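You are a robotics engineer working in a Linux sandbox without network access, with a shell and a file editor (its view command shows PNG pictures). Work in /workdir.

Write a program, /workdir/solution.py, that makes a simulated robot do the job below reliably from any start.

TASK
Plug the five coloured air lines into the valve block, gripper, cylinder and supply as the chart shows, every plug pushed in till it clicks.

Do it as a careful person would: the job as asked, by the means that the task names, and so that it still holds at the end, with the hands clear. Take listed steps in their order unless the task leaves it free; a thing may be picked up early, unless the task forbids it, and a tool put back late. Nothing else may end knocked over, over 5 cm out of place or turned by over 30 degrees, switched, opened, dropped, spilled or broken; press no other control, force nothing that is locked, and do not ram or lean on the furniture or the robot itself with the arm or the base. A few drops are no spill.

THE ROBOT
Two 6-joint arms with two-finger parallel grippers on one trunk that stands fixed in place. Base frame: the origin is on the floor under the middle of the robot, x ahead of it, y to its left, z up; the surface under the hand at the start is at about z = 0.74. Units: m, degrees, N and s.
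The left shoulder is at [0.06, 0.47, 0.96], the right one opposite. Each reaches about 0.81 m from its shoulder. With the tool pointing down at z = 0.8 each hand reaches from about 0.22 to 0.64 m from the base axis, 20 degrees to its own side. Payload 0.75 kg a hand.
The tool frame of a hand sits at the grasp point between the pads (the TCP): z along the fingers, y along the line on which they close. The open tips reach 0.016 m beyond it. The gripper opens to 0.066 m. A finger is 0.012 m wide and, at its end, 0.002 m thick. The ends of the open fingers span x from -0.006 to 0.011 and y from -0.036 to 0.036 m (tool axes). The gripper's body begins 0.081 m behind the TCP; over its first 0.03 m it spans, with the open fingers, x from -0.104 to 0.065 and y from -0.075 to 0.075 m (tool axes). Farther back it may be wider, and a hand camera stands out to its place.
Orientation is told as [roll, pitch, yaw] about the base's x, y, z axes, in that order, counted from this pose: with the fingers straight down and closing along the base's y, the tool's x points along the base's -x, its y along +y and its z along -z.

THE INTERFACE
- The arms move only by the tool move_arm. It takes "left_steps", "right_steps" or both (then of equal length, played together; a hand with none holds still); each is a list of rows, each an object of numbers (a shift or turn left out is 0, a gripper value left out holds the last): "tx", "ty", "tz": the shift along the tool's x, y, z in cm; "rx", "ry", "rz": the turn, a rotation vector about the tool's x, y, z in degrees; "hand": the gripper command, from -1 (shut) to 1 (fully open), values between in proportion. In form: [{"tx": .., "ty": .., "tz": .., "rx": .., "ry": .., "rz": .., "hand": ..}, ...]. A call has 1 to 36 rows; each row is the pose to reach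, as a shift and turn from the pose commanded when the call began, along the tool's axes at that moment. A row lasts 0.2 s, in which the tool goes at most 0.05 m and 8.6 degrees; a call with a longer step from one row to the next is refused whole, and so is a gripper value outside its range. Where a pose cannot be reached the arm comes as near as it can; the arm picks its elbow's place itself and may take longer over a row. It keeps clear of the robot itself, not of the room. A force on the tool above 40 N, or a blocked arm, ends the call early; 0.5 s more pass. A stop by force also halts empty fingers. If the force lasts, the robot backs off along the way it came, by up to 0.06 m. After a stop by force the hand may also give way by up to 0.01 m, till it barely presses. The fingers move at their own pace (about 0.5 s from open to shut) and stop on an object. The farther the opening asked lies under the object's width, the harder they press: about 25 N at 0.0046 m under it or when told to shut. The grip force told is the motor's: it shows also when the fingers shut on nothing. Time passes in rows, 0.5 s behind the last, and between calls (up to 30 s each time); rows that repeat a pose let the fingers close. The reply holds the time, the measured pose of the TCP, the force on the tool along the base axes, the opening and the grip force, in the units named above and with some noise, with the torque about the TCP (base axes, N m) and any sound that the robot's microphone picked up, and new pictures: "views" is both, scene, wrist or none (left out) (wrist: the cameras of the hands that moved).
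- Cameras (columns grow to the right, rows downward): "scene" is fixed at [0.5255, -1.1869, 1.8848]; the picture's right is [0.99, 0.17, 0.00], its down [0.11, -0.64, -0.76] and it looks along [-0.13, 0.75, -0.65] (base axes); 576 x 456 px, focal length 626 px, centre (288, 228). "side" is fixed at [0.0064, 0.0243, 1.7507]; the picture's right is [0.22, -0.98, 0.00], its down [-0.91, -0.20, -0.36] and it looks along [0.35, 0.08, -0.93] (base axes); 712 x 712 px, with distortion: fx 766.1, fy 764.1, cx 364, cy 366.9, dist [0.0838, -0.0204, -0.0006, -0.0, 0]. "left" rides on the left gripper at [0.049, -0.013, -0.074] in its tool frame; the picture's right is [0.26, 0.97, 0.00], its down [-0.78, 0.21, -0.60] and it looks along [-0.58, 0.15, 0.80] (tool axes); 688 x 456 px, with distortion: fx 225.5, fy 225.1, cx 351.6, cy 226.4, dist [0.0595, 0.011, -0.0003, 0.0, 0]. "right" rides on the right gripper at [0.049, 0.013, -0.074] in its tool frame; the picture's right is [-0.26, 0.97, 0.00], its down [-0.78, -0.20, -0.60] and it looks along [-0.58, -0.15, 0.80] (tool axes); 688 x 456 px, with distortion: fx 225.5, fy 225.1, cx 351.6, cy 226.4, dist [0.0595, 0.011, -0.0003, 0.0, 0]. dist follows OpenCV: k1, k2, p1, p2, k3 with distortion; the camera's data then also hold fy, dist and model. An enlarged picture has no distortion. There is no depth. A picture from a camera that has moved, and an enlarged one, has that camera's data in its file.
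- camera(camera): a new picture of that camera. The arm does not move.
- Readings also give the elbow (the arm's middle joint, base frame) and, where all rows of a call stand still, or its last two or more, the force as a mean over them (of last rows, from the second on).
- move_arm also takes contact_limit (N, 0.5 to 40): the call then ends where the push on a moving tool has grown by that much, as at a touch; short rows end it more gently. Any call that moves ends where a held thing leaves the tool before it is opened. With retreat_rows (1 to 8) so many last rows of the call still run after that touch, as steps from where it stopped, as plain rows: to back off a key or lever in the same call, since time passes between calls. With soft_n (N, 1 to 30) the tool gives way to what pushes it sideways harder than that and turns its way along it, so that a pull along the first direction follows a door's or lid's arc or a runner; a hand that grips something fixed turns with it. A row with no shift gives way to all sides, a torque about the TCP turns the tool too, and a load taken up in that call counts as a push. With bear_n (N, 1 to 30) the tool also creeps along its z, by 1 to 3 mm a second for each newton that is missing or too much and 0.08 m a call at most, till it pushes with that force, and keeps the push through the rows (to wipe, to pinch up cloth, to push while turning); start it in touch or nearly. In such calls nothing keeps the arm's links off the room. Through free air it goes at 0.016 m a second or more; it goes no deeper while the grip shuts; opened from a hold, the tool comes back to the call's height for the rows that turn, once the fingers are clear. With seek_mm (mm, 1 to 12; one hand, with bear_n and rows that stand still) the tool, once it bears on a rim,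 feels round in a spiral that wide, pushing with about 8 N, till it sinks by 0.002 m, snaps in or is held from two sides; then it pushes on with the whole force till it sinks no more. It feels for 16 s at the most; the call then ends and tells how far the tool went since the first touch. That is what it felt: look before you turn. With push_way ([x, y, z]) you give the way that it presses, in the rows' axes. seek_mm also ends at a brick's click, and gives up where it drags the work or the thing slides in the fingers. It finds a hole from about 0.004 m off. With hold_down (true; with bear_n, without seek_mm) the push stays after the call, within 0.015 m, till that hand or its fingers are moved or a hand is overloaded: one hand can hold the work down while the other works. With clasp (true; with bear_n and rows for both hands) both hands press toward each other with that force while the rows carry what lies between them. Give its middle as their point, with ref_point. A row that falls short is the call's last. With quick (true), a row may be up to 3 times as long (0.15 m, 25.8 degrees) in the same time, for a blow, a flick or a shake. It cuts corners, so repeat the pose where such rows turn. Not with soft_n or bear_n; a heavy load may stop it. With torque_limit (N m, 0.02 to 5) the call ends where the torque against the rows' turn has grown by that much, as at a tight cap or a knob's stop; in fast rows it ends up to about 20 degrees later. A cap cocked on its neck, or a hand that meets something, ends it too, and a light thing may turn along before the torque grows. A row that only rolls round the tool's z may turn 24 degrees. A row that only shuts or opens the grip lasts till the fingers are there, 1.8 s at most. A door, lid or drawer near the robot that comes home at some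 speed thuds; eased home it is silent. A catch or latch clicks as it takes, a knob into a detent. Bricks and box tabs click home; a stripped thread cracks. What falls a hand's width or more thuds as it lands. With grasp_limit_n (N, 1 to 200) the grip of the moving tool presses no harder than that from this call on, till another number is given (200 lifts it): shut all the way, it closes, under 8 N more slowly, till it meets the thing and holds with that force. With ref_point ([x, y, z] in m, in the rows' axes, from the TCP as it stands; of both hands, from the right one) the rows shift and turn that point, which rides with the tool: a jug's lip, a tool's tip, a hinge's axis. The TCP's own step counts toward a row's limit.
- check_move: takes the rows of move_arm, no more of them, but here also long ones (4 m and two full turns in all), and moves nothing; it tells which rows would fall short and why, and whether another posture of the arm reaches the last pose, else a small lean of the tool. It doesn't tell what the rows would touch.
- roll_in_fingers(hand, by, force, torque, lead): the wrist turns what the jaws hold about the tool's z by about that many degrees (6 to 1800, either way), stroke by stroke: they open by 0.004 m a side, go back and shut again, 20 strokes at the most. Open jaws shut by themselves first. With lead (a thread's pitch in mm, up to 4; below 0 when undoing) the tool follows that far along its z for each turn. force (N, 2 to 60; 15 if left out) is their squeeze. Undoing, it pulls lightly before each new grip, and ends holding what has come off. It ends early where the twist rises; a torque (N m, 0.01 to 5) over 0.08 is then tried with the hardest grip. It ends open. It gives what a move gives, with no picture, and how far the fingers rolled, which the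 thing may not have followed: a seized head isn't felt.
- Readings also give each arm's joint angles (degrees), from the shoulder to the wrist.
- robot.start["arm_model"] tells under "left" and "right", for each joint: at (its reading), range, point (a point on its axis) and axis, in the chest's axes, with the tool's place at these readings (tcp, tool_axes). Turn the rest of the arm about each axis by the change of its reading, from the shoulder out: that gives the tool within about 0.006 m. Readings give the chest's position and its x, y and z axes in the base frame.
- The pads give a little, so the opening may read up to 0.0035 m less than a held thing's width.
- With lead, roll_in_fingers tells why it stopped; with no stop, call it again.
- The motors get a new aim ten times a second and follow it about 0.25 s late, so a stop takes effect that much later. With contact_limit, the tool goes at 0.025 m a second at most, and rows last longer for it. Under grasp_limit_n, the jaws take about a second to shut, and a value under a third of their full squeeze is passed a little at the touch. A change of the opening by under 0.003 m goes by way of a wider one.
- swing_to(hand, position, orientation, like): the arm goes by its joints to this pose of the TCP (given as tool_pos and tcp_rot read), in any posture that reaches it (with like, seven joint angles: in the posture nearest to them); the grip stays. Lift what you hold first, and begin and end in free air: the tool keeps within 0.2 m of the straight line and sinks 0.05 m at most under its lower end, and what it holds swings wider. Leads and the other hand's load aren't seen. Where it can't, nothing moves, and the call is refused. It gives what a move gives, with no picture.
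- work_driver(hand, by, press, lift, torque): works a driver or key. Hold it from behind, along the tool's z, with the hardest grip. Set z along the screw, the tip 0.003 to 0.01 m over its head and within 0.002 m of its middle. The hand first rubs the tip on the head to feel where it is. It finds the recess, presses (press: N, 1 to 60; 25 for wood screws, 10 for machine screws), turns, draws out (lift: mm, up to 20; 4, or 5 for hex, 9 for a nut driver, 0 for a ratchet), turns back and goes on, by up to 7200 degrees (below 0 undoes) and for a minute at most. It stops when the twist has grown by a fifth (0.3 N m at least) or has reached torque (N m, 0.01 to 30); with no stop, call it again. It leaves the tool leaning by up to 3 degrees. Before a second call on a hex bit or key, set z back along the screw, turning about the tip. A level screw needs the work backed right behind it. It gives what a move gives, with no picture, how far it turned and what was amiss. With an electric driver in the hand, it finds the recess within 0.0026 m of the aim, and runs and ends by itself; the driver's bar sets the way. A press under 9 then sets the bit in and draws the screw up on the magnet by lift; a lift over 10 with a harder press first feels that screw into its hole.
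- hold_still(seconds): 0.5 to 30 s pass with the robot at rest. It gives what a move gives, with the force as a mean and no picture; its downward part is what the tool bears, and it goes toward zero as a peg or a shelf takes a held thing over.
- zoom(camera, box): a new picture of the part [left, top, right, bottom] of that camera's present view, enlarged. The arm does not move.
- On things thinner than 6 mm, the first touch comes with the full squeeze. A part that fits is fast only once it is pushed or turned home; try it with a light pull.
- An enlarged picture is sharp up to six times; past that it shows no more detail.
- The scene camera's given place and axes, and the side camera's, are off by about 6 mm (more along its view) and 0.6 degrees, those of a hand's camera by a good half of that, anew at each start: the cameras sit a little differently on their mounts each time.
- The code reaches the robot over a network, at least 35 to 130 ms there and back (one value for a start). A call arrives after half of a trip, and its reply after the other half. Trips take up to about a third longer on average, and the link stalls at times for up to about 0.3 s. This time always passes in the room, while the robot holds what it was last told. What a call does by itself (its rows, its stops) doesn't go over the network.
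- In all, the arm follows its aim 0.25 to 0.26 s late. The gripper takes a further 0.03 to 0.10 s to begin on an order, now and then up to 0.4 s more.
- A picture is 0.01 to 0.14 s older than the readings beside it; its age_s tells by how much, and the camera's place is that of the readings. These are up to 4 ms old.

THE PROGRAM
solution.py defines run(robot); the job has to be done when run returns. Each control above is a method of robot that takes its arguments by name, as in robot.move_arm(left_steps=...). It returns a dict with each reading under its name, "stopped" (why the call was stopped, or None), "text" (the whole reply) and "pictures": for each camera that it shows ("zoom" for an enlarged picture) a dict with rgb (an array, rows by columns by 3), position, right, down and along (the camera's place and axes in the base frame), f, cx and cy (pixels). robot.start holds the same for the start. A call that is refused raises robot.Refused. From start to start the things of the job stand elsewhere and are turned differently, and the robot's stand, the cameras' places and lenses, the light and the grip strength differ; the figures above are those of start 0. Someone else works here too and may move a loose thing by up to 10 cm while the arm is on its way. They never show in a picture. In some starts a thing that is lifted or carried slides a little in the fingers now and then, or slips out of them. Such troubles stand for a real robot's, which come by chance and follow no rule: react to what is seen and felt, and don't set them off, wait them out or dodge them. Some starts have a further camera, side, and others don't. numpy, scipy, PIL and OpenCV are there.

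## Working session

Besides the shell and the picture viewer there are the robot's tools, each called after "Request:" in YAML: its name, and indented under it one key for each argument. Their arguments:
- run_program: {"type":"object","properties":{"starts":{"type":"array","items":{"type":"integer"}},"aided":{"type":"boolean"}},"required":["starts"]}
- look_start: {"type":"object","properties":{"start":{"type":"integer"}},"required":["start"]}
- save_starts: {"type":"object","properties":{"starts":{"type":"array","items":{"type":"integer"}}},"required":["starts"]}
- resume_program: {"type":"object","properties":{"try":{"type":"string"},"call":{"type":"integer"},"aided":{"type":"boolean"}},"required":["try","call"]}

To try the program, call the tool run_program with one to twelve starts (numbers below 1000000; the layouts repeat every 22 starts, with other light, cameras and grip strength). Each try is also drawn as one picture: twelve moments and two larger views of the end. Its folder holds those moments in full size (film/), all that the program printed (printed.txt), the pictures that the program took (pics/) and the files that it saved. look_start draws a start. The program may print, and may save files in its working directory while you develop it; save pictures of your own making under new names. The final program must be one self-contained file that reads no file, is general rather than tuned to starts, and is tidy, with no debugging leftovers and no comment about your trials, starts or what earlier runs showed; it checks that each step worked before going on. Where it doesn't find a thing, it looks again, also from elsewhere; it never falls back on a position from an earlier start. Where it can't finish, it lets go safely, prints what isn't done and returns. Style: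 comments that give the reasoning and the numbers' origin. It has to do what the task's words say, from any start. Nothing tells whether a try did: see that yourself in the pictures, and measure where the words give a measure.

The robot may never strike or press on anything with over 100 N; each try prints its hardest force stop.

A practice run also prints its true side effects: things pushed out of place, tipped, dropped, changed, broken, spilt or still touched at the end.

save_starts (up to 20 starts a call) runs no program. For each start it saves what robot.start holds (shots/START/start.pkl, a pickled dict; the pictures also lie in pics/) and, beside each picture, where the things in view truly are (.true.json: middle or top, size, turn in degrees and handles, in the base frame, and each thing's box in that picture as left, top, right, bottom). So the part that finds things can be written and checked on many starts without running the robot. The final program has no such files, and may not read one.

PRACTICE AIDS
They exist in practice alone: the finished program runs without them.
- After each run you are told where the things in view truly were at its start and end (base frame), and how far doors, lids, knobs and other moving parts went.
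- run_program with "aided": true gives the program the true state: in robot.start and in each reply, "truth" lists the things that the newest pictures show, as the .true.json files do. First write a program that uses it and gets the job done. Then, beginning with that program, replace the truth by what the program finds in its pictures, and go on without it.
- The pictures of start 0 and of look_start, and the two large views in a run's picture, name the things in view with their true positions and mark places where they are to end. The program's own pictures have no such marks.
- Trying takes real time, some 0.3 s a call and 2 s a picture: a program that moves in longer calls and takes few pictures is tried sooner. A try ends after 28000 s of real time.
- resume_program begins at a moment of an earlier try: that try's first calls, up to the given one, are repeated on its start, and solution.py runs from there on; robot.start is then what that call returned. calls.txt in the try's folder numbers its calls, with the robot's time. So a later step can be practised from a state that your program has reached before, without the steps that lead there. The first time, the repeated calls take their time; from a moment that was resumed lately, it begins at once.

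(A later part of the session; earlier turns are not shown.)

```bash
cd /workdir; cat src/50_scene.py src/45_room.py
```

```text
CELL = 0.002
HOSE = 0.43         # from sleeve to sleeve
HOSE_Z = TABLE + 0.0025
JOINED = 6 * HOSE / CELL    # the most that the way along a whole hose may cost (see Tracer)
SLEEVE_END = 0.036  # how far a seated plug stands out of its port


def hose_height(from_port):
    """From a plug in its port a hose takes 130 mm to sink to the table."""
    raised = ramp(from_port, 0.13, 0)
    return HOSE_Z + (PORT_Z - HOSE_Z) * raised ** 2 * (3 - 2 * raised)


class End:
    """One end of a line: in a port, lying (state), or out of sight (neither)."""

    def __init__(self, colour, tail, state=None, port=None):
        self.colour, self.tail, self.state, self.port = colour, tail[:2], state, port
        self.hose = self.other = None    # its hose from the tail on, a point every 5 mm, and the other end
        self.missing = 0.0               # how much more hose there is where it goes out of sight
        self.overhangs = False           # whether that is at the table's edge

    @property
    def place(self):
        return self.tail if self.state is None else self.state[:2]


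class Tracer:
    """Follows a hose over a scene's map of its colour, as the cheapest way: a cell costs about 1
    on the hose, 8 where something else may cover it, and 33 over bare table."""

    def __init__(self, scene, colour):
        image = scene.maps[colour]
        # Blurred, the middle of a hose reads 0.6; a patch over 26 mm wide is no hose.
        strength = ndimage.gaussian_filter(image, 0.8) / 0.6 * (ndimage.uniform_filter(image, 13) < 0.6)
        cost = (1 / (0.03 + np.maximum(strength ** 2, 0.1 * scene.busy))).ravel()
        index = np.arange(cost.size).reshape(image.shape)
        steps = [(index[:-1], index[1:], 1), (index[:, :-1], index[:, 1:], 1),
                 (index[:-1, :-1], index[1:, 1:], 1.414), (index[:-1, 1:], index[1:, :-1], 1.414)]
        a, b = (np.concatenate([step[k].ravel() for step in steps]) for k in (0, 1))
        length = np.concatenate([np.full(step[0].size, step[2]) for step in steps])
        self.graph = sparse.csr_matrix((length * (cost[a] + cost[b]) / 2, (a, b)), (cost.size,) * 2)
        self.node = lambda point: index[scene.cell(point)]
        self.points = scene.grids[colour].reshape(-1, 3)
        pieces = ndimage.label(strength > 0.55, np.ones((3, 3)))[0].ravel()
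        self.seed = self.points[(pieces == np.bincount(pieces, pieces > 0).argmax()).argmax()]    # on the longest piece

    def spread(self, start, limit):
        return dijkstra(self.graph, directed=False, indices=self.node(start), limit=limit, return_predecessors=True)

    def far_end(self, start):
        """Where the hose that begins at a point is last seen: the longest way that is not too dear."""
        total, before = self.spread(start, JOINED)
        reached = np.flatnonzero(before >= 0)
        steps = np.linalg.norm(self.points[reached] - self.points[before[reached]], axis=1)
        length = dijkstra(sparse.csr_matrix((steps, (before[reached], reached)), self.graph.shape), indices=self.node(start))
        return self.points[reached[(length[reached] / CELL - 0.2 * total[reached]).argmax()], :2]

    def joins(self, start, end):
        return self.spread(start, JOINED)[0][self.node(end)] < JOINED

    def way(self, start, end):
        """The hose between two points, a point every 5 mm."""
        before, nodes = self.spread(start, math.inf)[1], [self.node(end)]
        while before[nodes[-1]] >= 0:
            nodes.append(before[nodes[-1]])
        points = ndimage.gaussian_filter1d(self.points[nodes[::-1]], 1.5, axis=0, mode="nearest")
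        walked = np.append(0, np.cumsum(np.linalg.norm(np.diff(points, axis=0), axis=1)))
        return np.column_stack([np.interp(np.arange(0, walked[-1] + 0.002, 0.005), walked, axis) for axis in points.T])


class Scene:
    """The plugs and hoses on the table, from pictures taken high above it."""

    def __init__(self, views, room):
        self.views, self.room = views, room
        self.corner = room.row.origin[:2] + [-0.42, -0.84]
        self.places = self.corner + CELL * np.stack(np.mgrid[:240, :570], -1)
        for view in views:
            clear = np.pad(view.seen * uncovered(view, room.solids(), 0.0003), 1).astype(np.uint8)
            view.inside = ramp(cv2.distanceTransform(clear, cv2.DIST_L2, 3)[1:-1, 1:-1], 0, 40) ** 0.5
        self.images = {colour: [coloured(view, colour) for view in views] for colour in LINES}
        self.grids, self.maps, self.sources = {}, {}, {}
        for colour, images in self.images.items():
            self.grids[colour] = self.surface(room.seated.intersection(LINES[colour]))
            self.maps[colour], self.sources[colour] = self.lay(images, self.grids[colour])
        colourless, self.source = self.lay([1 - saturation(view.rgb) for view in views], self.surface([]))
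        self.busy = np.maximum(np.max(list(self.maps.values()), 0), 0.5 * (self.source < 0))
        bare = (self.busy < 0.4) & (colourless > 0.8)
        # The table is the outline of the largest bare patch. What shows beyond it doesn't lie on it.
        patches = ndimage.label(ndimage.binary_dilation(ndimage.binary_erosion(bare, iterations=2), iterations=5))[0]
        largest = bare & (patches == np.bincount(patches.ravel(), (bare & (patches > 0)).ravel()).argmax())
        table = cv2.fillConvexPoly(np.zeros(bare.shape, np.uint8), cv2.convexHull(cv2.findNonZero(largest.astype(np.uint8))), 1)
        self.inland = ndimage.distance_transform_edt(table) * CELL
        behind, aside = np.moveaxis(room.row.local(self.surface([]))[..., :2], -1, 0)
        self.maps["black"] *= (behind < 0) | (np.abs(aside + 0.28) > 0.33)    # the units have black plates
        for image in self.maps.values():
            image *= self.inland > 0.003
            image *= ~ndimage.maximum_filter(ndimage.uniform_filter(image, 25) > 0.55, 27)    # too large for a line
        self.ends = {colour: self.find_line(colour) for colour in LINES}

    def surface(self, ports):
        """Where a hose is to be expected if it comes straight out of these ports."""
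        apart = np.ones(self.places.shape[:2])
        for port in ports:
            apart = np.minimum(apart, np.linalg.norm(self.places - self.room.row.mouth(port)[:2], axis=2))
        return np.dstack([self.places, hose_height(apart - SLEEVE_END)])

    def lay(self, images, grid):
        """A map, and which picture each cell is from (-1: none): the steepest, away from any border."""
        pixels = [view.project(grid) for view in self.views]
        merits = [sample(view.inside, at) * unit(view.place - grid)[..., 2] for view, at in zip(self.views, pixels)]
        source = np.where(np.max(merits, 0) > 0.05, np.argmax(merits, 0), -1)
        return sum(sample(image, at) * (source == k) for k, (image, at) in enumerate(zip(images, pixels))), source

    def cell(self, points):
        cells = np.round((np.asarray(points)[..., :2] - self.corner) / CELL).astype(int)
        return tuple(np.moveaxis(np.clip(cells, 0, np.array(self.source.shape) - 1), -1, 0))

    def shows_in(self, colour, port):
        """Whether the colour is where the back of a seated plug would be."""
        row = self.room.row
        spots = row.mouth(port) + np.array([[-back, side, 0] for back in (0.022, 0.027, 0.032) for side in (-0.002, 0, 0.002)]) @ row.axes.T
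        return max((sample(image, view.project(spots)) * sample(view.seen, view.project(spots))).mean()
                   for view, image in zip(self.views, self.images[colour])) > 0.5

    def find_plugs(self, colour):
        """Lying plugs of a colour, the plainest first. They are where the colour is thickest."""
        thick = ndimage.gaussian_filter(self.maps[colour], 0.005 / CELL)
        peaks = np.argwhere((thick == ndimage.maximum_filter(thick, 9)) & (thick > 0.42) & (self.sources[colour] >= 0))
        found = []
        for cell in sorted(map(tuple, peaks), key=lambda cell: -thick[cell])[:12]:
            view, image = self.views[self.sources[colour][cell]], self.images[colour][self.sources[colour][cell]]
            middle = view.on_level(view.project(self.grids[colour][cell]), LYING_Z)
            found.append(plug_near(view, image * (view.inside > 0), middle, 0.008, np.radians(np.arange(0, 360, 15))))
        plugs = []
        for state, likeness in sorted(found, key=lambda plug: -plug[1]):
            new = all(np.linalg.norm(state[:2] - other[:2]) > 0.012 for other in plugs)
            if likeness > 0.55 and new and self.inland[self.cell(state)] > 0.004:
                plugs.append(state)
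        return plugs

    def find_line(self, colour):
        """The two ends of a line, or none if it doesn't show."""
        row, tracer = self.room.row, Tracer(self, colour)
        seated = [End(colour, row.mouth(port) - (SLEEVE_END + 0.004) * row.axes[:, 0], port=port)
                  for port in LINES[colour] if port in self.room.seated]
        ends = [end for end in seated if self.shows_in(colour, end.port)]
        for state in self.find_plugs(colour) if len(ends) < 2 else []:
            end = End(colour, state[:3] - 0.024 * plug_axes(state)[:, 0], state)
            # Other small parts on the table have the same colours, but no hose.
            if np.linalg.norm(tracer.far_end(end.tail) - end.tail) > 0.07 and (not ends or tracer.joins(ends[0].tail, end.tail)):
                ends.append(end)
        # A plug that has clicked but doesn't show is taken to be hidden, unless it lies elsewhere.
        ends = (ends + [end for end in seated if end not in ends])[:2]
        while len(ends) < 2:
            ends.append(End(colour, tracer.far_end(ends[0].tail if ends else tracer.seed)))
        hose = tracer.way(ends[0].tail, ends[1].tail)
        if len(hose) < 30 and ends[0].state is None and not ends[0].port:
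            return []
        # A hose that curls back lies lower than the map took it to, so its points move on along their rays.
        walked = 0.005 * np.arange(len(hose))
        heights = hose_height(np.minimum(walked if ends[0].port else 1, walked[::-1] if ends[1].port else 1))
        rays = hose - np.array([view.place for view in self.views])[self.sources[colour][self.cell(hose)]]
        hose = hose + rays * ((heights - hose[:, 2]) / rays[:, 2])[:, None]
        ends[0].hose, ends[0].other, ends[1].hose, ends[1].other = hose, ends[1], hose[::-1], ends[0]
        for end in ends:
            if end.state is None and not end.port:
                end.tail, end.missing = end.hose[0, :2], max(HOSE - walked[-1], 0)
                end.overhangs = self.inland[self.cell(end.tail)] < 0.012
        return ends

    def lies_over(self, colour, own, points):
        """At which points of one line another one lies over it: it is higher there, or hides it."""
        cells = self.cell(points)
        shown = self.maps[colour][cells]
        return (shown > 0.5) & ((self.grids[colour][cells][:, 2] > points[:, 2] + 0.004) | (shown > self.maps[own][cells]))

    def clutter(self, colours, without=None):
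        """Balls (x, y, z, radius) along these lines, less one end and the start of its hose."""
        balls = [np.zeros((0, 4))]
        for ends in filter(None, map(self.ends.get, colours)):
            hose = without.hose[8:] if without in ends else ends[0].hose
            balls.append(np.column_stack([hose, np.full(len(hose), 0.0025)]))
            for end in ends:
                if end is not without and end.state is not None:
                    balls.append([[*(end.state[:3] + x * plug_axes(end.state)[:, 0]), radius]
                                  for x, radius in ((-0.019, 0.004), (-0.009, 0.007), (-0.003, 0.007), (0.004, 0.007), (0.018, 0.004))])
        return np.vstack(balls)

# The units as boxes, in mm: from and to, behind the mouths, along the row and over the table.
UNITS = np.array([
    [3, 70, -29, 29, 0, 6], [9, 56, -21, 21, 0, 71], [8, 60, -21, 21, 71, 130],     # supply and gauge
    [3, 70, 47, 154, 0, 6], [9, 56, 56, 146, 0, 71], [20, 44, 72, 129, 71, 112],    # gripper and jaws
    [3, 70, 173, 410, 0, 6], [9, 56, 183, 401, 0, 71],                              # valve block
    [14, 52, 197, 260, 71, 98], [14, 52, 323, 386, 71, 98],                         # its coils and buttons
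    [3, 70, 441, 592, 0, 6], [8, 58, 446, 587, 0, 75], [24, 42, 587, 620, 30, 50],  # cylinder and rod
] + [[0, 9, 1000 * along - 9, 1000 * along + 9, 31, 49] for along in ALONG]) / 1000
# Where the hand has no business: the chart behind the units, and the next bench.
BEYOND = np.array([[105, 400, -300, 900, 0, 300], [-400, 400, 800, 1200, 0, 300]]) / 1000


class Room:
    """What a hand must not touch: the units, the plugs that are in, and the other arm."""

    def __init__(self):
        self.row = None
        self.seated = set()     # ports whose plugs have clicked
        self.working = None     # the arm that is over the table; the other one rests

    def boxes(self):
        plugs = [[-0.04, 0, PORTS[port] - 0.008, PORTS[port] + 0.008, 0.032, 0.048] for port in self.seated]
        return np.vstack([UNITS, np.reshape(plugs, (-1, 6))])

    def solids(self):
        return [self.row.world(np.array([[x, -along, z] for x in b[:2] for along in b[2:4] for z in b[4:]]))
                for b in self.boxes()]

    def clearance(self, arm, p, R, width):
        """The hand's least distance from all that; only the fingers may come near the table."""
        fingers, rest = hand_points(round(width, 3), arm.own)
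        points = self.row.local(np.vstack([fingers, rest]) @ R.T + p) * [1, -1, 1]
        boxes = np.vstack([self.boxes(), BEYOND])
        low, high = boxes[:, ::2], boxes[:, 1::2]
        near = np.maximum(low - points.max(0), points.min(0) - high).max(1) < 0.03
        outside = np.maximum(np.maximum(low[near] - points[:, None], points[:, None] - high[near]), 0)
        return min(math.sqrt((outside ** 2).sum(2).min(initial=0.03 ** 2)), points[len(fingers):, 2].min() - 0.015)

    def make_way(self, arm):
        if self.working not in (None, arm):
            self.travel(self.working, *self.working.rest)
        self.working = arm

    def travel(self, arm, p, R, width=None):
        """Through free air: the TCP goes straight, so a held line is never stretched on the way,
        and the hand turns as its joints would by themselves, which keeps them in their ranges.
        Where that comes too near to anything, the way bows up and back."""
        self.make_way(arm)
        start, goal = arm.pose()[0], arm.joints_for(p, R)
        count = max(arm.rows_to(p, R, 0.04), int(np.abs(goal - arm.joints).max() / math.radians(9)))
        widest = max(arm.width, width or 0)
        enough = min(0.015, *(self.clearance(arm, *arm.pose(joints), widest) - 0.001 for joints in (arm.joints, goal)))
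        ways = []
        for back, up in ((0, 0), (0, 0.03), (0.03, 0.03), (0.03, 0.07), (0.07, 0.07), (0.07, 0.12), (0.12, 0.12)):
            path = []
            for t in eased(count):
                even = arm.joints + t * (goal - arm.joints)
                joints = arm.joints_for(start + t * (p - start) + math.sin(math.pi * t) * np.array([-back, 0, up]), arm.pose(even)[1])
                path.append(np.clip(even + wrap(joints - even), *arm.chain.range.T))
            ways.append((min(self.clearance(arm, *arm.pose(joints), widest) for joints in path), path))
            if ways[-1][0] > enough:
                break
        arm.follow(max(ways, key=lambda way: way[0])[1], width)
```

```bash
cd /workdir; cat src/25_hand.py; cat dev/build.py; ls runs | tail -20; ls dev
```

```text
OPEN = 0.066
STIFFNESS = np.array([120, 600, 560, 50, 120, 25])    # N m per radian: the motors' torque over their lag
TIP = np.array([0.004, 0.0, 0.0148])    # the middle of the fingers' ends, in the tool frame
PLATFORM = np.array([0.163, 0.82])      # x and z of the edge of the robot's own platform


def finger(width, side):
    """Corners of one finger's last 55 mm in the tool frame, as fitted to its outline."""
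    corners = np.array([[9.0, -0.3, 14.8], [-0.9, -0.3, 14.8], [9.0, 1.2, 14.8], [-0.9, 1.2, 14.8],
                        [17.0, 5.5, -40.2], [-21.4, 5.5, -40.2], [18.7, 29.0, -40.2], [-21.4, 29.0, -40.2]]) / 1000
    return (corners + [0, width / 2, 0]) * [1, side, 1]


def lattice(x, y, z, gap=0.013):
    """Points on the faces of a box, given in mm."""
    axes = [np.linspace(a / 1000, b / 1000, 2 + int((b - a) / 1000 / gap)) for a, b in (x, y, z)]
    points = np.stack(np.meshgrid(*axes), -1).reshape(-1, 3)
    return points[((points == points.min(0)) | (points == points.max(0))).any(1)]


@functools.lru_cache(None)
def hand_points(width, own):
    """Points on the fingers and on the rest of the gripper, in the tool frame."""
    fingers = []
    for side in (1, -1):
        corners = finger(width, side)
        for share in np.linspace(0, 1, 9):
            level = (1 - share) * corners[:4] + share * corners[4:]
            fingers += [level, (level[::2] + level[1::2]) / 2]
    half = 500 * width
    rest = [lattice((-28, 28), (half + 8, half + 29), (-74, -48)),      # knuckles
            lattice((-28, 28), (-half - 29, -half - 8), (-74, -48)),
            lattice((-19, 19), (-75, 75), (-95, -74)),                  # rail
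            lattice((-42, 25), (-30, 30), (-110, -85), 0.02),           # motor
            lattice((-118, -62), (-25, 25), (-112, -88), 0.02),         # housing in front
            lattice((38, 64), (-13 * own - 12, -13 * own + 12), (-85, -73), 0.02)]    # camera
    return np.vstack(fingers), np.vstack(rest)


def uncovered(view, solids, margin=0.0008):
    """An image that is 0 where these convex solids, or the margin round them, hide the scene."""
    mask = np.ones(view.rgb.shape[:2], np.float32)
    for corners in solids:
        hull = cv2.convexHull(np.round(view.project(corners)).astype(np.int32))
        cv2.fillConvexPoly(mask, hull, 0)
        cv2.polylines(mask, [hull], True, 0, 1 + int(2 * margin * view.f / 0.09))    # 0.09 m from the lens
    return mask


class Failed(Exception):
    """A step did not work; the text says how that showed."""


class Arm:
    """One arm with its camera. Poses are true ones: the readings' errors are taken out."""

    def __init__(self, robot, side):
        self.robot, self.side = robot, side
        self.own = 1 if side == "left" else -1      # toward its own side of the table, along y
        self.chain = Chain(robot.start["arm_model"][side], np.array(robot.start["chest position"]))
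        self.rest = np.array([0.25, 0.45 * self.own, 1.05]), attitude(0)    # out of the other's way and sight
        p, R = self.read(robot.start)
        place, axes = camera_pose(robot.start["pictures"][side])
        self.mount = R.T @ (place - p), R.T @ axes  # the camera in the tool frame, as told
        self.true_mount = self.mount                # and as the fingers show it
        self.errors = np.zeros(len(ERROR_SIZES))
        self.aim = self.joints.copy()               # the joints of the commanded pose
        self.clicked = False                        # whether a latch was heard since this was reset

    def read(self, reply):
        p = np.array(reply[self.side + "_tool_pos"])
        R = Rotation.from_euler("xyz", reply[self.side + "_tcp_rot"], degrees=True).as_matrix() @ DOWN
        self.joints = self.chain.inverse(p, R)      # finer than the joint angles told
        self.width = reply[self.side + "_width"]
        self.force = np.array(reply[self.side + "_ft_force"])
        return p, R

    def bent(self, joints, errors):
        """How far the links truly are from these joint readings: an offset, and sag under gravity."""
        a = joints * self.chain.sign
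        fore = self.chain.fore * math.sin(a[1] + a[2])
        upper = self.chain.upper * math.sin(a[1] + self.chain.bend)
        down = -(ry(a[1] + a[2]) @ rz(a[3]))[2]
        hand = np.cross(ry(a[4])[:, 2], down)
        load = np.array([0, upper + fore, fore, hand[2], hand[1], 0])
        return (errors[:6] + errors[6:12] * load) * self.chain.sign

    def pose(self, joints=None, errors=None):
        joints = self.joints if joints is None else joints
        errors = self.errors if errors is None else errors
        p, R = self.chain.forward(joints + self.bent(joints, errors))
        return p + R @ errors[15:], R

    def joints_for(self, p, R):
        joints = self.chain.inverse(p - R @ self.errors[15:], R)
        return joints - self.bent(joints, self.errors)

    def reaches(self, p, R):
        """With a margin to the joints' ends, and to a straight arm or wrist, where they race.
        The robot also keeps the hand, as it reads it, 20 mm from its platform."""
        joints, margin = self.joints_for(p, R), math.radians(5)
        if p[0] < 0.33 and p[2] < 0.88:
            read, axes = self.chain.forward(joints)
            points = np.vstack(hand_points(0.026, self.own)) @ axes.T + read
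            if np.linalg.norm(np.maximum(points[:, ::2] - PLATFORM, 0), axis=1).min() < 0.02:
                return False
        return (self.chain.stretch(p, R) < 0.985 and joints[4] > 2 * margin
                and (joints > self.chain.range[:, 0] + margin).all() and (joints < self.chain.range[:, 1] - margin).all())

    def camera(self, joints=None, errors=None):
        errors = self.errors if errors is None else errors
        p, R = self.pose(joints, errors)
        twist = R @ turn(errors[12:15])    # about the fingertips, which stay where they were seen
        return p + R @ TIP + twist @ (self.true_mount[0] - TIP), twist @ self.true_mount[1]

    def look(self, box):
        """An enlarged picture; box is as for the left hand's camera, and mirrored for the right."""
        if self.own < 0:
            middle = self.robot.start["pictures"][self.side]["cx"]
            box = [2 * middle - box[2], box[1], 2 * middle - box[0], box[3]]
        picture = self.robot.zoom(camera=self.side, box=[int(b) for b in box])["pictures"]["zoom"]
        place, axes = camera_pose(picture)
        R = axes @ self.mount[1].T
        self.joints = self.chain.inverse(place - R @ self.mount[0], R)    # the arm creeps a little after a move
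        view = View(picture, *self.camera())
        view.joints, view.tool = self.joints, self.pose()
        p, R = view.tool
        view.seen = uncovered(view, [finger(self.width, side) @ R.T + p for side in (1, -1)])
        return view

    def lag(self, joints):
        """How far the command leads each joint when that turns down and when it turns up.

        Friction holds a joint till its command is this far ahead (degrees, from the readings);
        the shoulder also hangs under its command, the more the farther it reaches."""
        p, R = self.chain.forward(joints)
        reach = np.linalg.norm((p - self.chain.hand * R[:, 2] - self.chain.shoulder)[:2])
        return np.radians([-0.15, -2.4 * reach, -0.5, -0.22, -0.3, -0.17]), np.radians([0.15, 0.45, 0.5, 0.22, 0.3, 0.17])

    def follow(self, path, width=None, may_stop=False):
        """Run through these joint readings, a row each, leading every joint by its friction."""
        path = np.array(path)
        travel = np.abs(np.diff(np.vstack([self.joints, path]), axis=0)).sum(0)
        far = travel > math.radians(1.5)
        lead, last, aims = self.aim - self.joints, self.joints, []
        for joints in path:
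            down, up = self.lag(joints)
            way = np.where(np.abs(joints - last) > math.radians(0.08), np.sign(joints - last), 0)
            # On a short way a joint that has needed more lead than that keeps it.
            lead = np.where(way > 0, np.where(far, up, np.maximum(lead, up)),
                            np.where(way < 0, np.where(far, down, np.minimum(lead, down)), lead))
            last = np.where(way != 0, joints, last)
            aims.append(joints + lead)
        stopped = self.command(aims, width)
        if not stopped:
            # The commanded pose is never told, so long moves pull its estimate toward the known lag.
            self.aim += 0.4 * far * (self.joints + lead - self.aim)
        elif not may_stop:
            raise Failed("the plug slipped out" if "left the tool" in stopped else "the arm was stopped")

    def command(self, aims, width=None, **options):
        """Send the commanded joints as rows, split where a row would be over 50 mm or 8.6 degrees.
        Gives why the arm was stopped, or None."""
        def split(a, b):
            (p0, R0), (p1, R1) = self.chain.forward(a), self.chain.forward(b)
            if np.linalg.norm(p1 - p0) < 0.048 and np.linalg.norm(turn_vector(R0.T @ R1)) < math.radians(8.3):
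                return [b]
            return split(a, (a + b) / 2) + split((a + b) / 2, b)

        poses = [pose for a, b in zip([self.aim, *aims], aims) for pose in split(a, b)]
        for first in range(0, len(poses), 36):
            p0, R0 = self.chain.forward(self.aim)
            rows = []
            for self.aim in poses[first:first + 36]:
                p, R = self.chain.forward(self.aim)
                step = [*(100 * (p - p0) @ R0), *np.degrees(turn_vector(R0.T @ R))]
                rows.append(dict(zip(("tx", "ty", "tz", "rx", "ry", "rz"), map(float, step))))
                if width is not None:
                    rows[-1]["hand"] = float(np.clip(2 * width / OPEN - 1, -1, 1))
            reply = self.robot.move_arm(**{self.side + "_steps": rows}, **options)
            self.read(reply)
            self.clicked |= "snap" in reply.get("heard", "")
            if "now the measured one" in reply["text"]:
                self.aim = self.joints.copy()
            elif "out of reach" in reply["text"] and np.abs(self.aim - self.joints).max() > math.radians(1.5):
                self.aim = self.joints + np.mean(self.lag(self.joints), 0)
            if reply["stopped"]:
                return reply["stopped"]
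        return None

    def grip(self, width, force=200):
        return self.command([self.aim], width, grasp_limit_n=force)

    def relax(self):
        """Stay here, and press on nothing."""
        self.command([self.joints + np.mean(self.lag(self.joints), 0)])

    def give(self, joints, force):
        """How far the joints yield when the fingertips push with this force."""
        tip = lambda joints: (lambda p, R: p + R @ TIP)(*self.chain.forward(joints))
        levers = np.array([tip(joints + step) - tip(joints) for step in 1e-4 * np.eye(6)]) / 1e-4
        return levers @ force / STIFFNESS

    def swing(self, p, R, **options):
        """By the joints, which keeps within reach all the way; both ends must be high and clear."""
        goal = self.joints_for(p, R)
        self.follow(self.joints + eased(self.rows_to(p, R, 0.04))[:, None] * (goal - self.joints), **options)

    def rows_to(self, p, R, step):
        p0, R0 = self.pose()
        return int(max(np.linalg.norm(p - p0) / step, np.linalg.norm(turn_vector(R0.T @ R)) / math.radians(7))) + 1

    def slide(self, p, R, step=0.02, **options):
        """In a straight line."""
        p0, R0 = self.pose()
        twist = turn_vector(R0.T @ R)
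        self.follow([self.joints_for(p0 + t * (p - p0), R0 @ turn(t * twist))
                     for t in eased(self.rows_to(p, R, step))], **options)

    def settle(self, p, R, within, **options):
        """Slide to a pose till the arm is within (x, y, z) of it, as each move scatters by 1 mm,
        or till the table bears the fingers: friction alone reads under 8 N upward."""
        for _ in range(4):
            self.slide(p, R, **options)
            if self.force[2] > 9:
                return self.relax()
            if (np.abs(self.pose()[0] - p) < within).all():
                return None

    def back_off(self, distance, **options):
        """Draw the fingers out the way that they point."""
        p, R = self.pose()
        self.slide(p - distance * R[:, 2], R, step=0.015, **options)


def eased(count):
    """Shares of the way for so many rows, the last split in two so that the arm arrives gently."""
    return np.append(np.arange(1, count), [count - 0.3, count]) / count


# What the readings may be off by: six joint offsets, six sags per unit of load and the camera's
# three turns on its mount (radians), and the fingers' place on the wrist (m).
ERROR_SIZES = np.append(np.radians([0.6, 0.5, 0.5, 2.5, 2.5, 2.5, 1e-3, 1.2, 1.2, 0.4, 0.4, 1e-3, 0.4, 0.4, 0.1]), [0.001] * 3)
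"""build.py [dev [extra.py]] : src/*.py -> solution.py; with dev the hooks are appended"""
import glob,sys,re
s=''.join(open(f).read().rstrip('\n')+'\n\n\n' for f in sorted(glob.glob('/workdir/src/*.py')))
s=re.sub(r'\n{4,}','\n\n\n',s).rstrip('\n')+'\n'
if len(sys.argv)>1:
    s+='\n\n'+open('/workdir/dev/hooks.py').read()
    for f in sys.argv[2:]: s+='\n\n'+open(f).read()
compile(s,'solution.py','exec'); open('/workdir/solution.py','w').write(s); print(len(s.splitlines()),'lines')
023_start34
023_start35
023_start37
023_start39
023_start40
023_start41
023_start42
023_start60
024_start22
024_start34
024_start35
024_start37
025_start34
026_start34
027_start34
027_start35
027_start37
027_start39
027_start40
027_start41
__pycache__
ba0.py
ba1.py
base.py
build.py
c1.py
c2.py
ed.py
edge.py
fr.py
fr2.py
h1.py
h2.py
hooks.py
k1.py
kin.py
layouts.py
lib.py
lk.py
lk2.py
logger.py
m2.py
m3.py
mk_ports.py
mo.py
mont.py
p1.py
p2.py
p3.py
p4.py
p5.py
pl.py
pushes.py
pushes2.py
s1.py
s2.py
s3.py
seg.sh
sm.sh
st.py
t1.py
t2.py
t3.py
t4.py
t5.py
t6.py
t7.py
t_first.py
t_hold.py
t_hooks.py
t_hover.py
t_range.py
t_scene.py
u1.py
viz.py
x_cal.py
x_hang.py
x_p.py
x_pull.py
x_res.py
x_seat.py
x_settle.py
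```

```bash
cd /workdir; python3 dev/build.py; cat dev/hooks.py; cat dev/sm.sh; cat dev/t_first.py
```

```text
1615 lines
# ---------------------------------------------------------------- dev hooks
import os,sys,pickle,time,traceback
exec(open('/workdir/dev/viz.py').read())
class D: n=0; t=0; truth={}; log=None; last=None; looks=[]; fits=[]; k=0; arms=[]; room=None
def L(*a):
    D.log.write(f'[{D.n:3d} {D.t:5.0f}] '+' '.join(np.array2string(np.asarray(x),precision=1,suppress_small=True,max_line_width=200) if isinstance(x,np.ndarray) else f'{x:.2f}' if isinstance(x,float) else str(x) for x in a)+'\n'); D.log.flush()
def J(name,im):
    D.k+=1; cv2.imwrite(f'dbg/{D.n:03d}_{name}.jpg',np.clip(im,0,255).astype(np.uint8)[...,::-1],[cv2.IMWRITE_JPEG_QUALITY,88])
class Proxy:
    def __init__(s,r): s._r=r; s.Refused=r.Refused; s.start=r.start
    def __getattr__(s,name):
        fn=getattr(s._r,name)
        def call(**kw):
            r=fn(**kw); D.n+=1; D.t=r.get('time_s',D.t); D.last=r
            if 'truth' in r: D.truth=r['truth']
            if r.get('stopped'): L('STOP',r['stopped'])
            if r.get('heard'): L('heard',r['heard'])
            return r
        return call
def hook(owner,name,after=None,before=None):
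    fn=owner[name] if isinstance(owner,dict) else getattr(owner,name)
    def w(*a,**k):
        if before: before(*a,**k)
        r=fn(*a,**k)
        if after:
            try: after(r,*a,**k)
            except Exception: L('hook error',traceback.format_exc())
        return r
    if isinstance(owner,dict): owner[name]=w
    else: setattr(owner,name,w)
GL=globals()
def near_truth(colour,p):
    c=[np.array(t['centre']) for t in D.truth if t['name']==colour+' hose plug']
    return min(c,key=lambda c:np.linalg.norm(c-p)) if c else p*np.nan
def _look(v,arm,box):
    v.n=D.n; D.view=v
    with open('looks.pkl','ab') as f: pickle.dump(dict(n=D.n,side=arm.side,joints=v.joints,width=arm.width,place=v.place,axes=v.axes,tool=v.tool,f=v.f,centre=v.centre,box=box,truth=[t for t in D.truth if 'plug' in t['name']]),f)
hook(Arm,'look',_look)
def _fit(r,*a): D.fit=r; D.fits=D.fits[-20:]+[r]
hook(GL,'fit_outline',_fit)
def _pn(r,*a): D.pn=r
hook(GL,'port_near',_pn)
def _pl(r,*a): D.pl=r
hook(GL,'plug_near',_pl)
def _adj(r,row,S): D.adj=r[1],[len(s) for s in S.values()]
hook(GL,'adjust',_adj)
def dump(name='state'):
    pickle.dump(dict(row=D.room.row.state,seated=set(D.room.seated),arms=[{k:v for k,v in a.__dict__.items() if k not in('robot','chain')} for a in D.arms]),open(f'dbg/{D.n:03d}_{name}.pkl','wb'))
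def _cal(r,arms,room):
    D.arms=arms; D.room=room; L('calibrated',room.row.state*1e3,'rms',D.adj[0]*1e3,D.adj[1])
hook(GL,'calibrate',_cal)
def _scene(r,sc,views,room):
    D.scene=sc; dump()
    L('scene',[v.n for v in views],' '.join(f"{c[:3]}:{''.join(('S' if sc.shows_in(c,e.port) else 's') if e.port else 'L' if e.state is not None else 'H' if e.overhangs else '?' for e in E)}{len(E[0].hose)*5 if E else 0}" for c,E in sc.ends.items()))
    J('scene',scene_pic(sc)); D.t0=time.process_time()
hook(Scene,'__init__',_scene)
def _choose(m,pl):
    if not m: L('NO MOVE'); return
    end,g,goal=m; J('scene',scene_pic(pl.scene,2,m))
    L('MOVE',end.colour,'hose' if g.hose else 'plug',g.arm.side,D.room.row.local(g.state[:3])[:2]*1e3,round(math.degrees(wrap(g.state[3]))),'t/l',np.degrees([g.tilt,g.lean]),'w/a',np.array([g.width,g.along])*1e3,'->',goal if isinstance(goal,str) else D.room.row.local(goal[:3])[:2]*1e3,'cpu',time.process_time()-D.t0)
hook(Planner,'choose',_choose)
def _grip(r,arm,w,*a): L('  grip',w*1e3,'->',arm.width*1e3,'tip z',(arm.pose()[0]+arm.pose()[1]@TIP)[2]*1e3-740,'F',arm.force)
hook(Arm,'grip',_grip)
def _hover(x,arm,colour,state):
    L(' hover like',float(D.pl[1]),'share',float(max(f[1] for f in D.fits[-3:])),'moved',(x[:3]-state[:3])*1e3,np.degrees(x[3:]-state[3:]),'vs truth',(x[:3]-near_truth(colour,x[:3]))*1e3)
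    J('hover',draw(D.view,plug_parts(x)))
hook(GL,'look_at_plug',_hover)
def _hose(x,arm,colour,state):
    L(' hose moved',(x[:3]-state[:3])*1e3,np.degrees(x[3]-state[3]))
    J('hose',draw(D.view,plug_parts(x,[turned([(-.01,.0025),(.01,.0025)],12)])))
hook(GL,'look_at_hose',_hose)
def _hold(r,hold,colour):
    v=hold.view; c=hold.parts(v.tool,hold.state,(np.zeros((1,3)),))[0][0]
    L(' hold share',float(D.fit[1]),hold.state[:3]*1e3,np.degrees(hold.state[3:]),'vs truth',(c-near_truth(colour,c))*1e3)
    J('hold',draw(v,hold.parts(v.tool,hold.state,(BODY,SLEEVE,*STEEL))))
hook(GL,'look_at_hold',_hold)
def _port(m,room,hold,colour,port):
    v=D.view; L(' port',port,'fit',D.pn[1],None if m is None else (m-room.row.mouth(port))*1e3)
    im=draw(v,hold.parts(v.tool,hold.state,(BODY,SLEEVE,*STEEL)))
    c=m if m is not None else room.row.mouth(port)
    J('hold',draw(v,[c+np.c_[np.zeros(24),circle(r,24)] for r in(0.0038,0.008)],im,(0,255,255)))
hook(GL,'look_at_port',_port)
def _seat(r,room,arm,colour,port):
    m=room.row.mouth(port); t=near_truth(colour,m)
    L(' seat',port,'share',float(max(f[1] for f in D.fits[-6:])),'port',float(D.pn[1]),None if r is None else (round(r[1]*1e3,1),np.round(np.degrees(r[0][3:])).tolist(),np.round((D.view.on_level(D.pn[0],PORT_Z)-m)*1e3,1).tolist()),'truth x',t[0]*1e3)
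    if r is not None:
        c=D.view.on_level(D.pn[0],PORT_Z)
        J('seat',draw(D.view,[c+np.c_[np.zeros(24),circle(0.0072,24)]],draw(D.view,plug_parts(r[0])),(0,255,255)))
hook(GL,'look_at_seat',_seat)
def _push0(arm,p,R,way): D.push=arm,p,R,way; L(' push from',(arm.pose()[0]-p)*1e3,np.degrees(turn_vector(arm.pose()[1]@R.T)))
def _push(ok,arm,p,R,way): D.push=None; L(' pushed',ok)
D.push=None
hook(GL,'push_home',_push,_push0)
def _cmd(r,arm,aims,width=None,**k):
    if D.push: L('   at',(arm.pose()[0]-D.push[1])*1e3,'F',arm.force,'w',arm.width*1e3)
hook(Arm,'command',_cmd)
def _settle(left,arm,p,R,*a,**k): L('  settle',(arm.pose()[0]-p)*1e3,'F',arm.force)
hook(Arm,'settle',_settle)
_print=print
def print(*a): L('SAY',*a); _print(*a)
_run=run
def run(robot):
    os.makedirs('dbg',exist_ok=True); D.log=open('log.txt','w'); D.n=0; D.t=0; t=time.time()
    try: _run(Proxy(robot))
    except BaseException: L('CRASH',traceback.format_exc()); raise
    finally: L('end; real',time.time()-t,'cpu',time.process_time(),'MB',__import__('resource').getrusage(0).ru_maxrss//1024,'began',time.strftime('%H:%M',time.gmtime(t)))
def _c0(arm,aims,width=None,**k): D.c0=arm.aim.copy(),arm.joints.copy()
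def _c1(r,arm,aims,width=None,**k):
    with open('cmds.pkl','ab') as f: pickle.dump(dict(n=D.n,side=arm.side,aim0=D.c0[0],j0=D.c0[1],aims=np.array(aims),aim=arm.aim.copy(),j=arm.joints.copy(),F=arm.force,T=D.last[arm.side+'_ft_torque'],stop=r,push=bool(D.push),width=arm.width),f)
hook(Arm,'command',_c1,_c0)
#!/bin/bash
# sm.sh run : moves and what was said
grep -E "MOVE|SAY|STOP|CRASH|calibrated|hook error" /workdir/runs/$1/log.txt | sed -E 's/stopped in row/row/; s/\(the readings.*//; s/Trying again, as //; s/ cpu.*//; s/the force on the tool passed its limit at//; s/ +/ /g' | grep -v "SAY the arm was" | cut -c1-130 | head -${2:-1000}
from lib import *
import time
def show(pl,m):
    if not m: return 'NO MOVE'
    e,g,goal=m; row=pl.room.row
    return f"{e.colour} end{np.round(row.local(np.array([*e.place,0]))[:2]*1e3)} {'hose' if g.hose else 'plug'} {g.arm.side} {np.round(row.local(g.state[:3])[:2]*1e3)} t/l {np.round(np.degrees([g.tilt,g.lean]))} -> {goal if isinstance(goal,str) else np.round(row.local(goal[:3])[:2]*1e3)}"
for run in sys.argv[1:]:
    run,_,sel=run.partition(':')
    ns=[int(l[1:].split()[0]) for l in open(f'/workdir/runs/{run}/log.txt') if ' scene ' in l]
    for n in map(int,sel.split(',')) if sel else ns[:1]:
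        arms,room,views=state_of(run,n); sc=Scene(views,room); t=time.time(); pl=Planner(sc,arms,[],collections.Counter()); m=pl.choose()
        cr=[e.colour[:3]+str(round(1e3*pl.back(e.place))) for E in sc.ends.values() for e in E if not e.port and pl.back(e.place)<0.075 and np.abs(room.row.mouths[:,1]-e.place[1]).min()<0.055]
        cr+=[e.colour[:3]+'@'+str(round(1e3*pl.pinned(e))) for e in pl.loose if pl.pinned(e)]
        print(run,n,cr,show(pl,m),f'{time.time()-t:.0f}s',flush=True); save(f's{run[4:]}_{n}',scene_pic(sc,2,m))
```

Request:
run_program:
  starts: [53]

```text
start 53: the program ran to its end; ended at 670 s after 474 calls; force stops 0; side effects: none; picture: runs/028_start53/film.png
truly, at the start (base frame, m): red air line middle [0.255, 0.043, 0.743]; red hose plug middle [0.263, 0.28, 0.747], turned -11.0 degrees; red hose plug middle [0.245, -0.194, 0.747], turned -11.0 degrees; blue air line middle [0.404, 0.199, 0.743]; blue hose plug middle [0.377, 0.434, 0.747], turned -4.0 degrees; blue hose plug middle [0.443, -0.035, 0.747], turned 0.0 degrees; yellow air line middle [0.46, 0.04, 0.743]; yellow hose plug middle [0.477, 0.277, 0.747], turned -12.0 degrees; yellow hose plug middle [0.442, -0.196, 0.747], turned -12.0 degrees; black air line middle [0.384, 0.054, 0.744]; black hose plug middle [0.441, 0.277, 0.747], turned -2.0 degrees; black hose plug middle [0.358, -0.167, 0.747], turned -3.0 degrees; green air line middle [0.386, 0.072, 0.743]; green hose plug middle [0.367, 0.308, 0.747], turned -6.0 degrees; green hose plug middle [0.409, -0.163, 0.747], turned -9.0 degrees; model finger middle [0.355, -0.4, 0.769], turned -90.0 degrees
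truly, at the end (base frame, m): red air line middle [0.417, 0.011, 0.77]; red hose plug middle [0.489, 0.059, 0.78], turned -30.0 degrees; red hose plug middle [0.489, -0.154, 0.78], turned -100.0 degrees; blue air line middle [0.385, 0.21, 0.758]; blue hose plug middle [0.488, 0.268, 0.779], turned 31.0 degrees; blue hose plug middle [0.489, 0.184, 0.78], turned -90.0 degrees; yellow air line middle [0.392, 0.234, 0.758]; yellow hose plug middle [0.488, 0.39, 0.779], turned 84.0 degrees; yellow hose plug middle [0.489, 0.1, 0.78], turned 88.0 degrees; black air line middle [0.407, 0.029, 0.764]; black hose plug middle [0.489, 0.016, 0.78], turned -80.0 degrees; black hose plug middle [0.489, -0.095, 0.78], turned 103.0 degrees; green air line middle [0.374, 0.21, 0.756]; green hose plug middle [0.488, 0.312, 0.78], turned 44.0 degrees; green hose plug middle [0.489, 0.142, 0.78], turned -92.0 degrees; model forearm middle [0.441, -0.494, 0.922], turned to 120.0 degrees (shut 0.0, open 120.0)
truly, parts that move: model forearm turns from 0 (shut) to 120 (open) degrees: 120 at the start, 120 to 120 on the way, 120 at the end
All ten plugs have clicked in and are seen to be home.
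```

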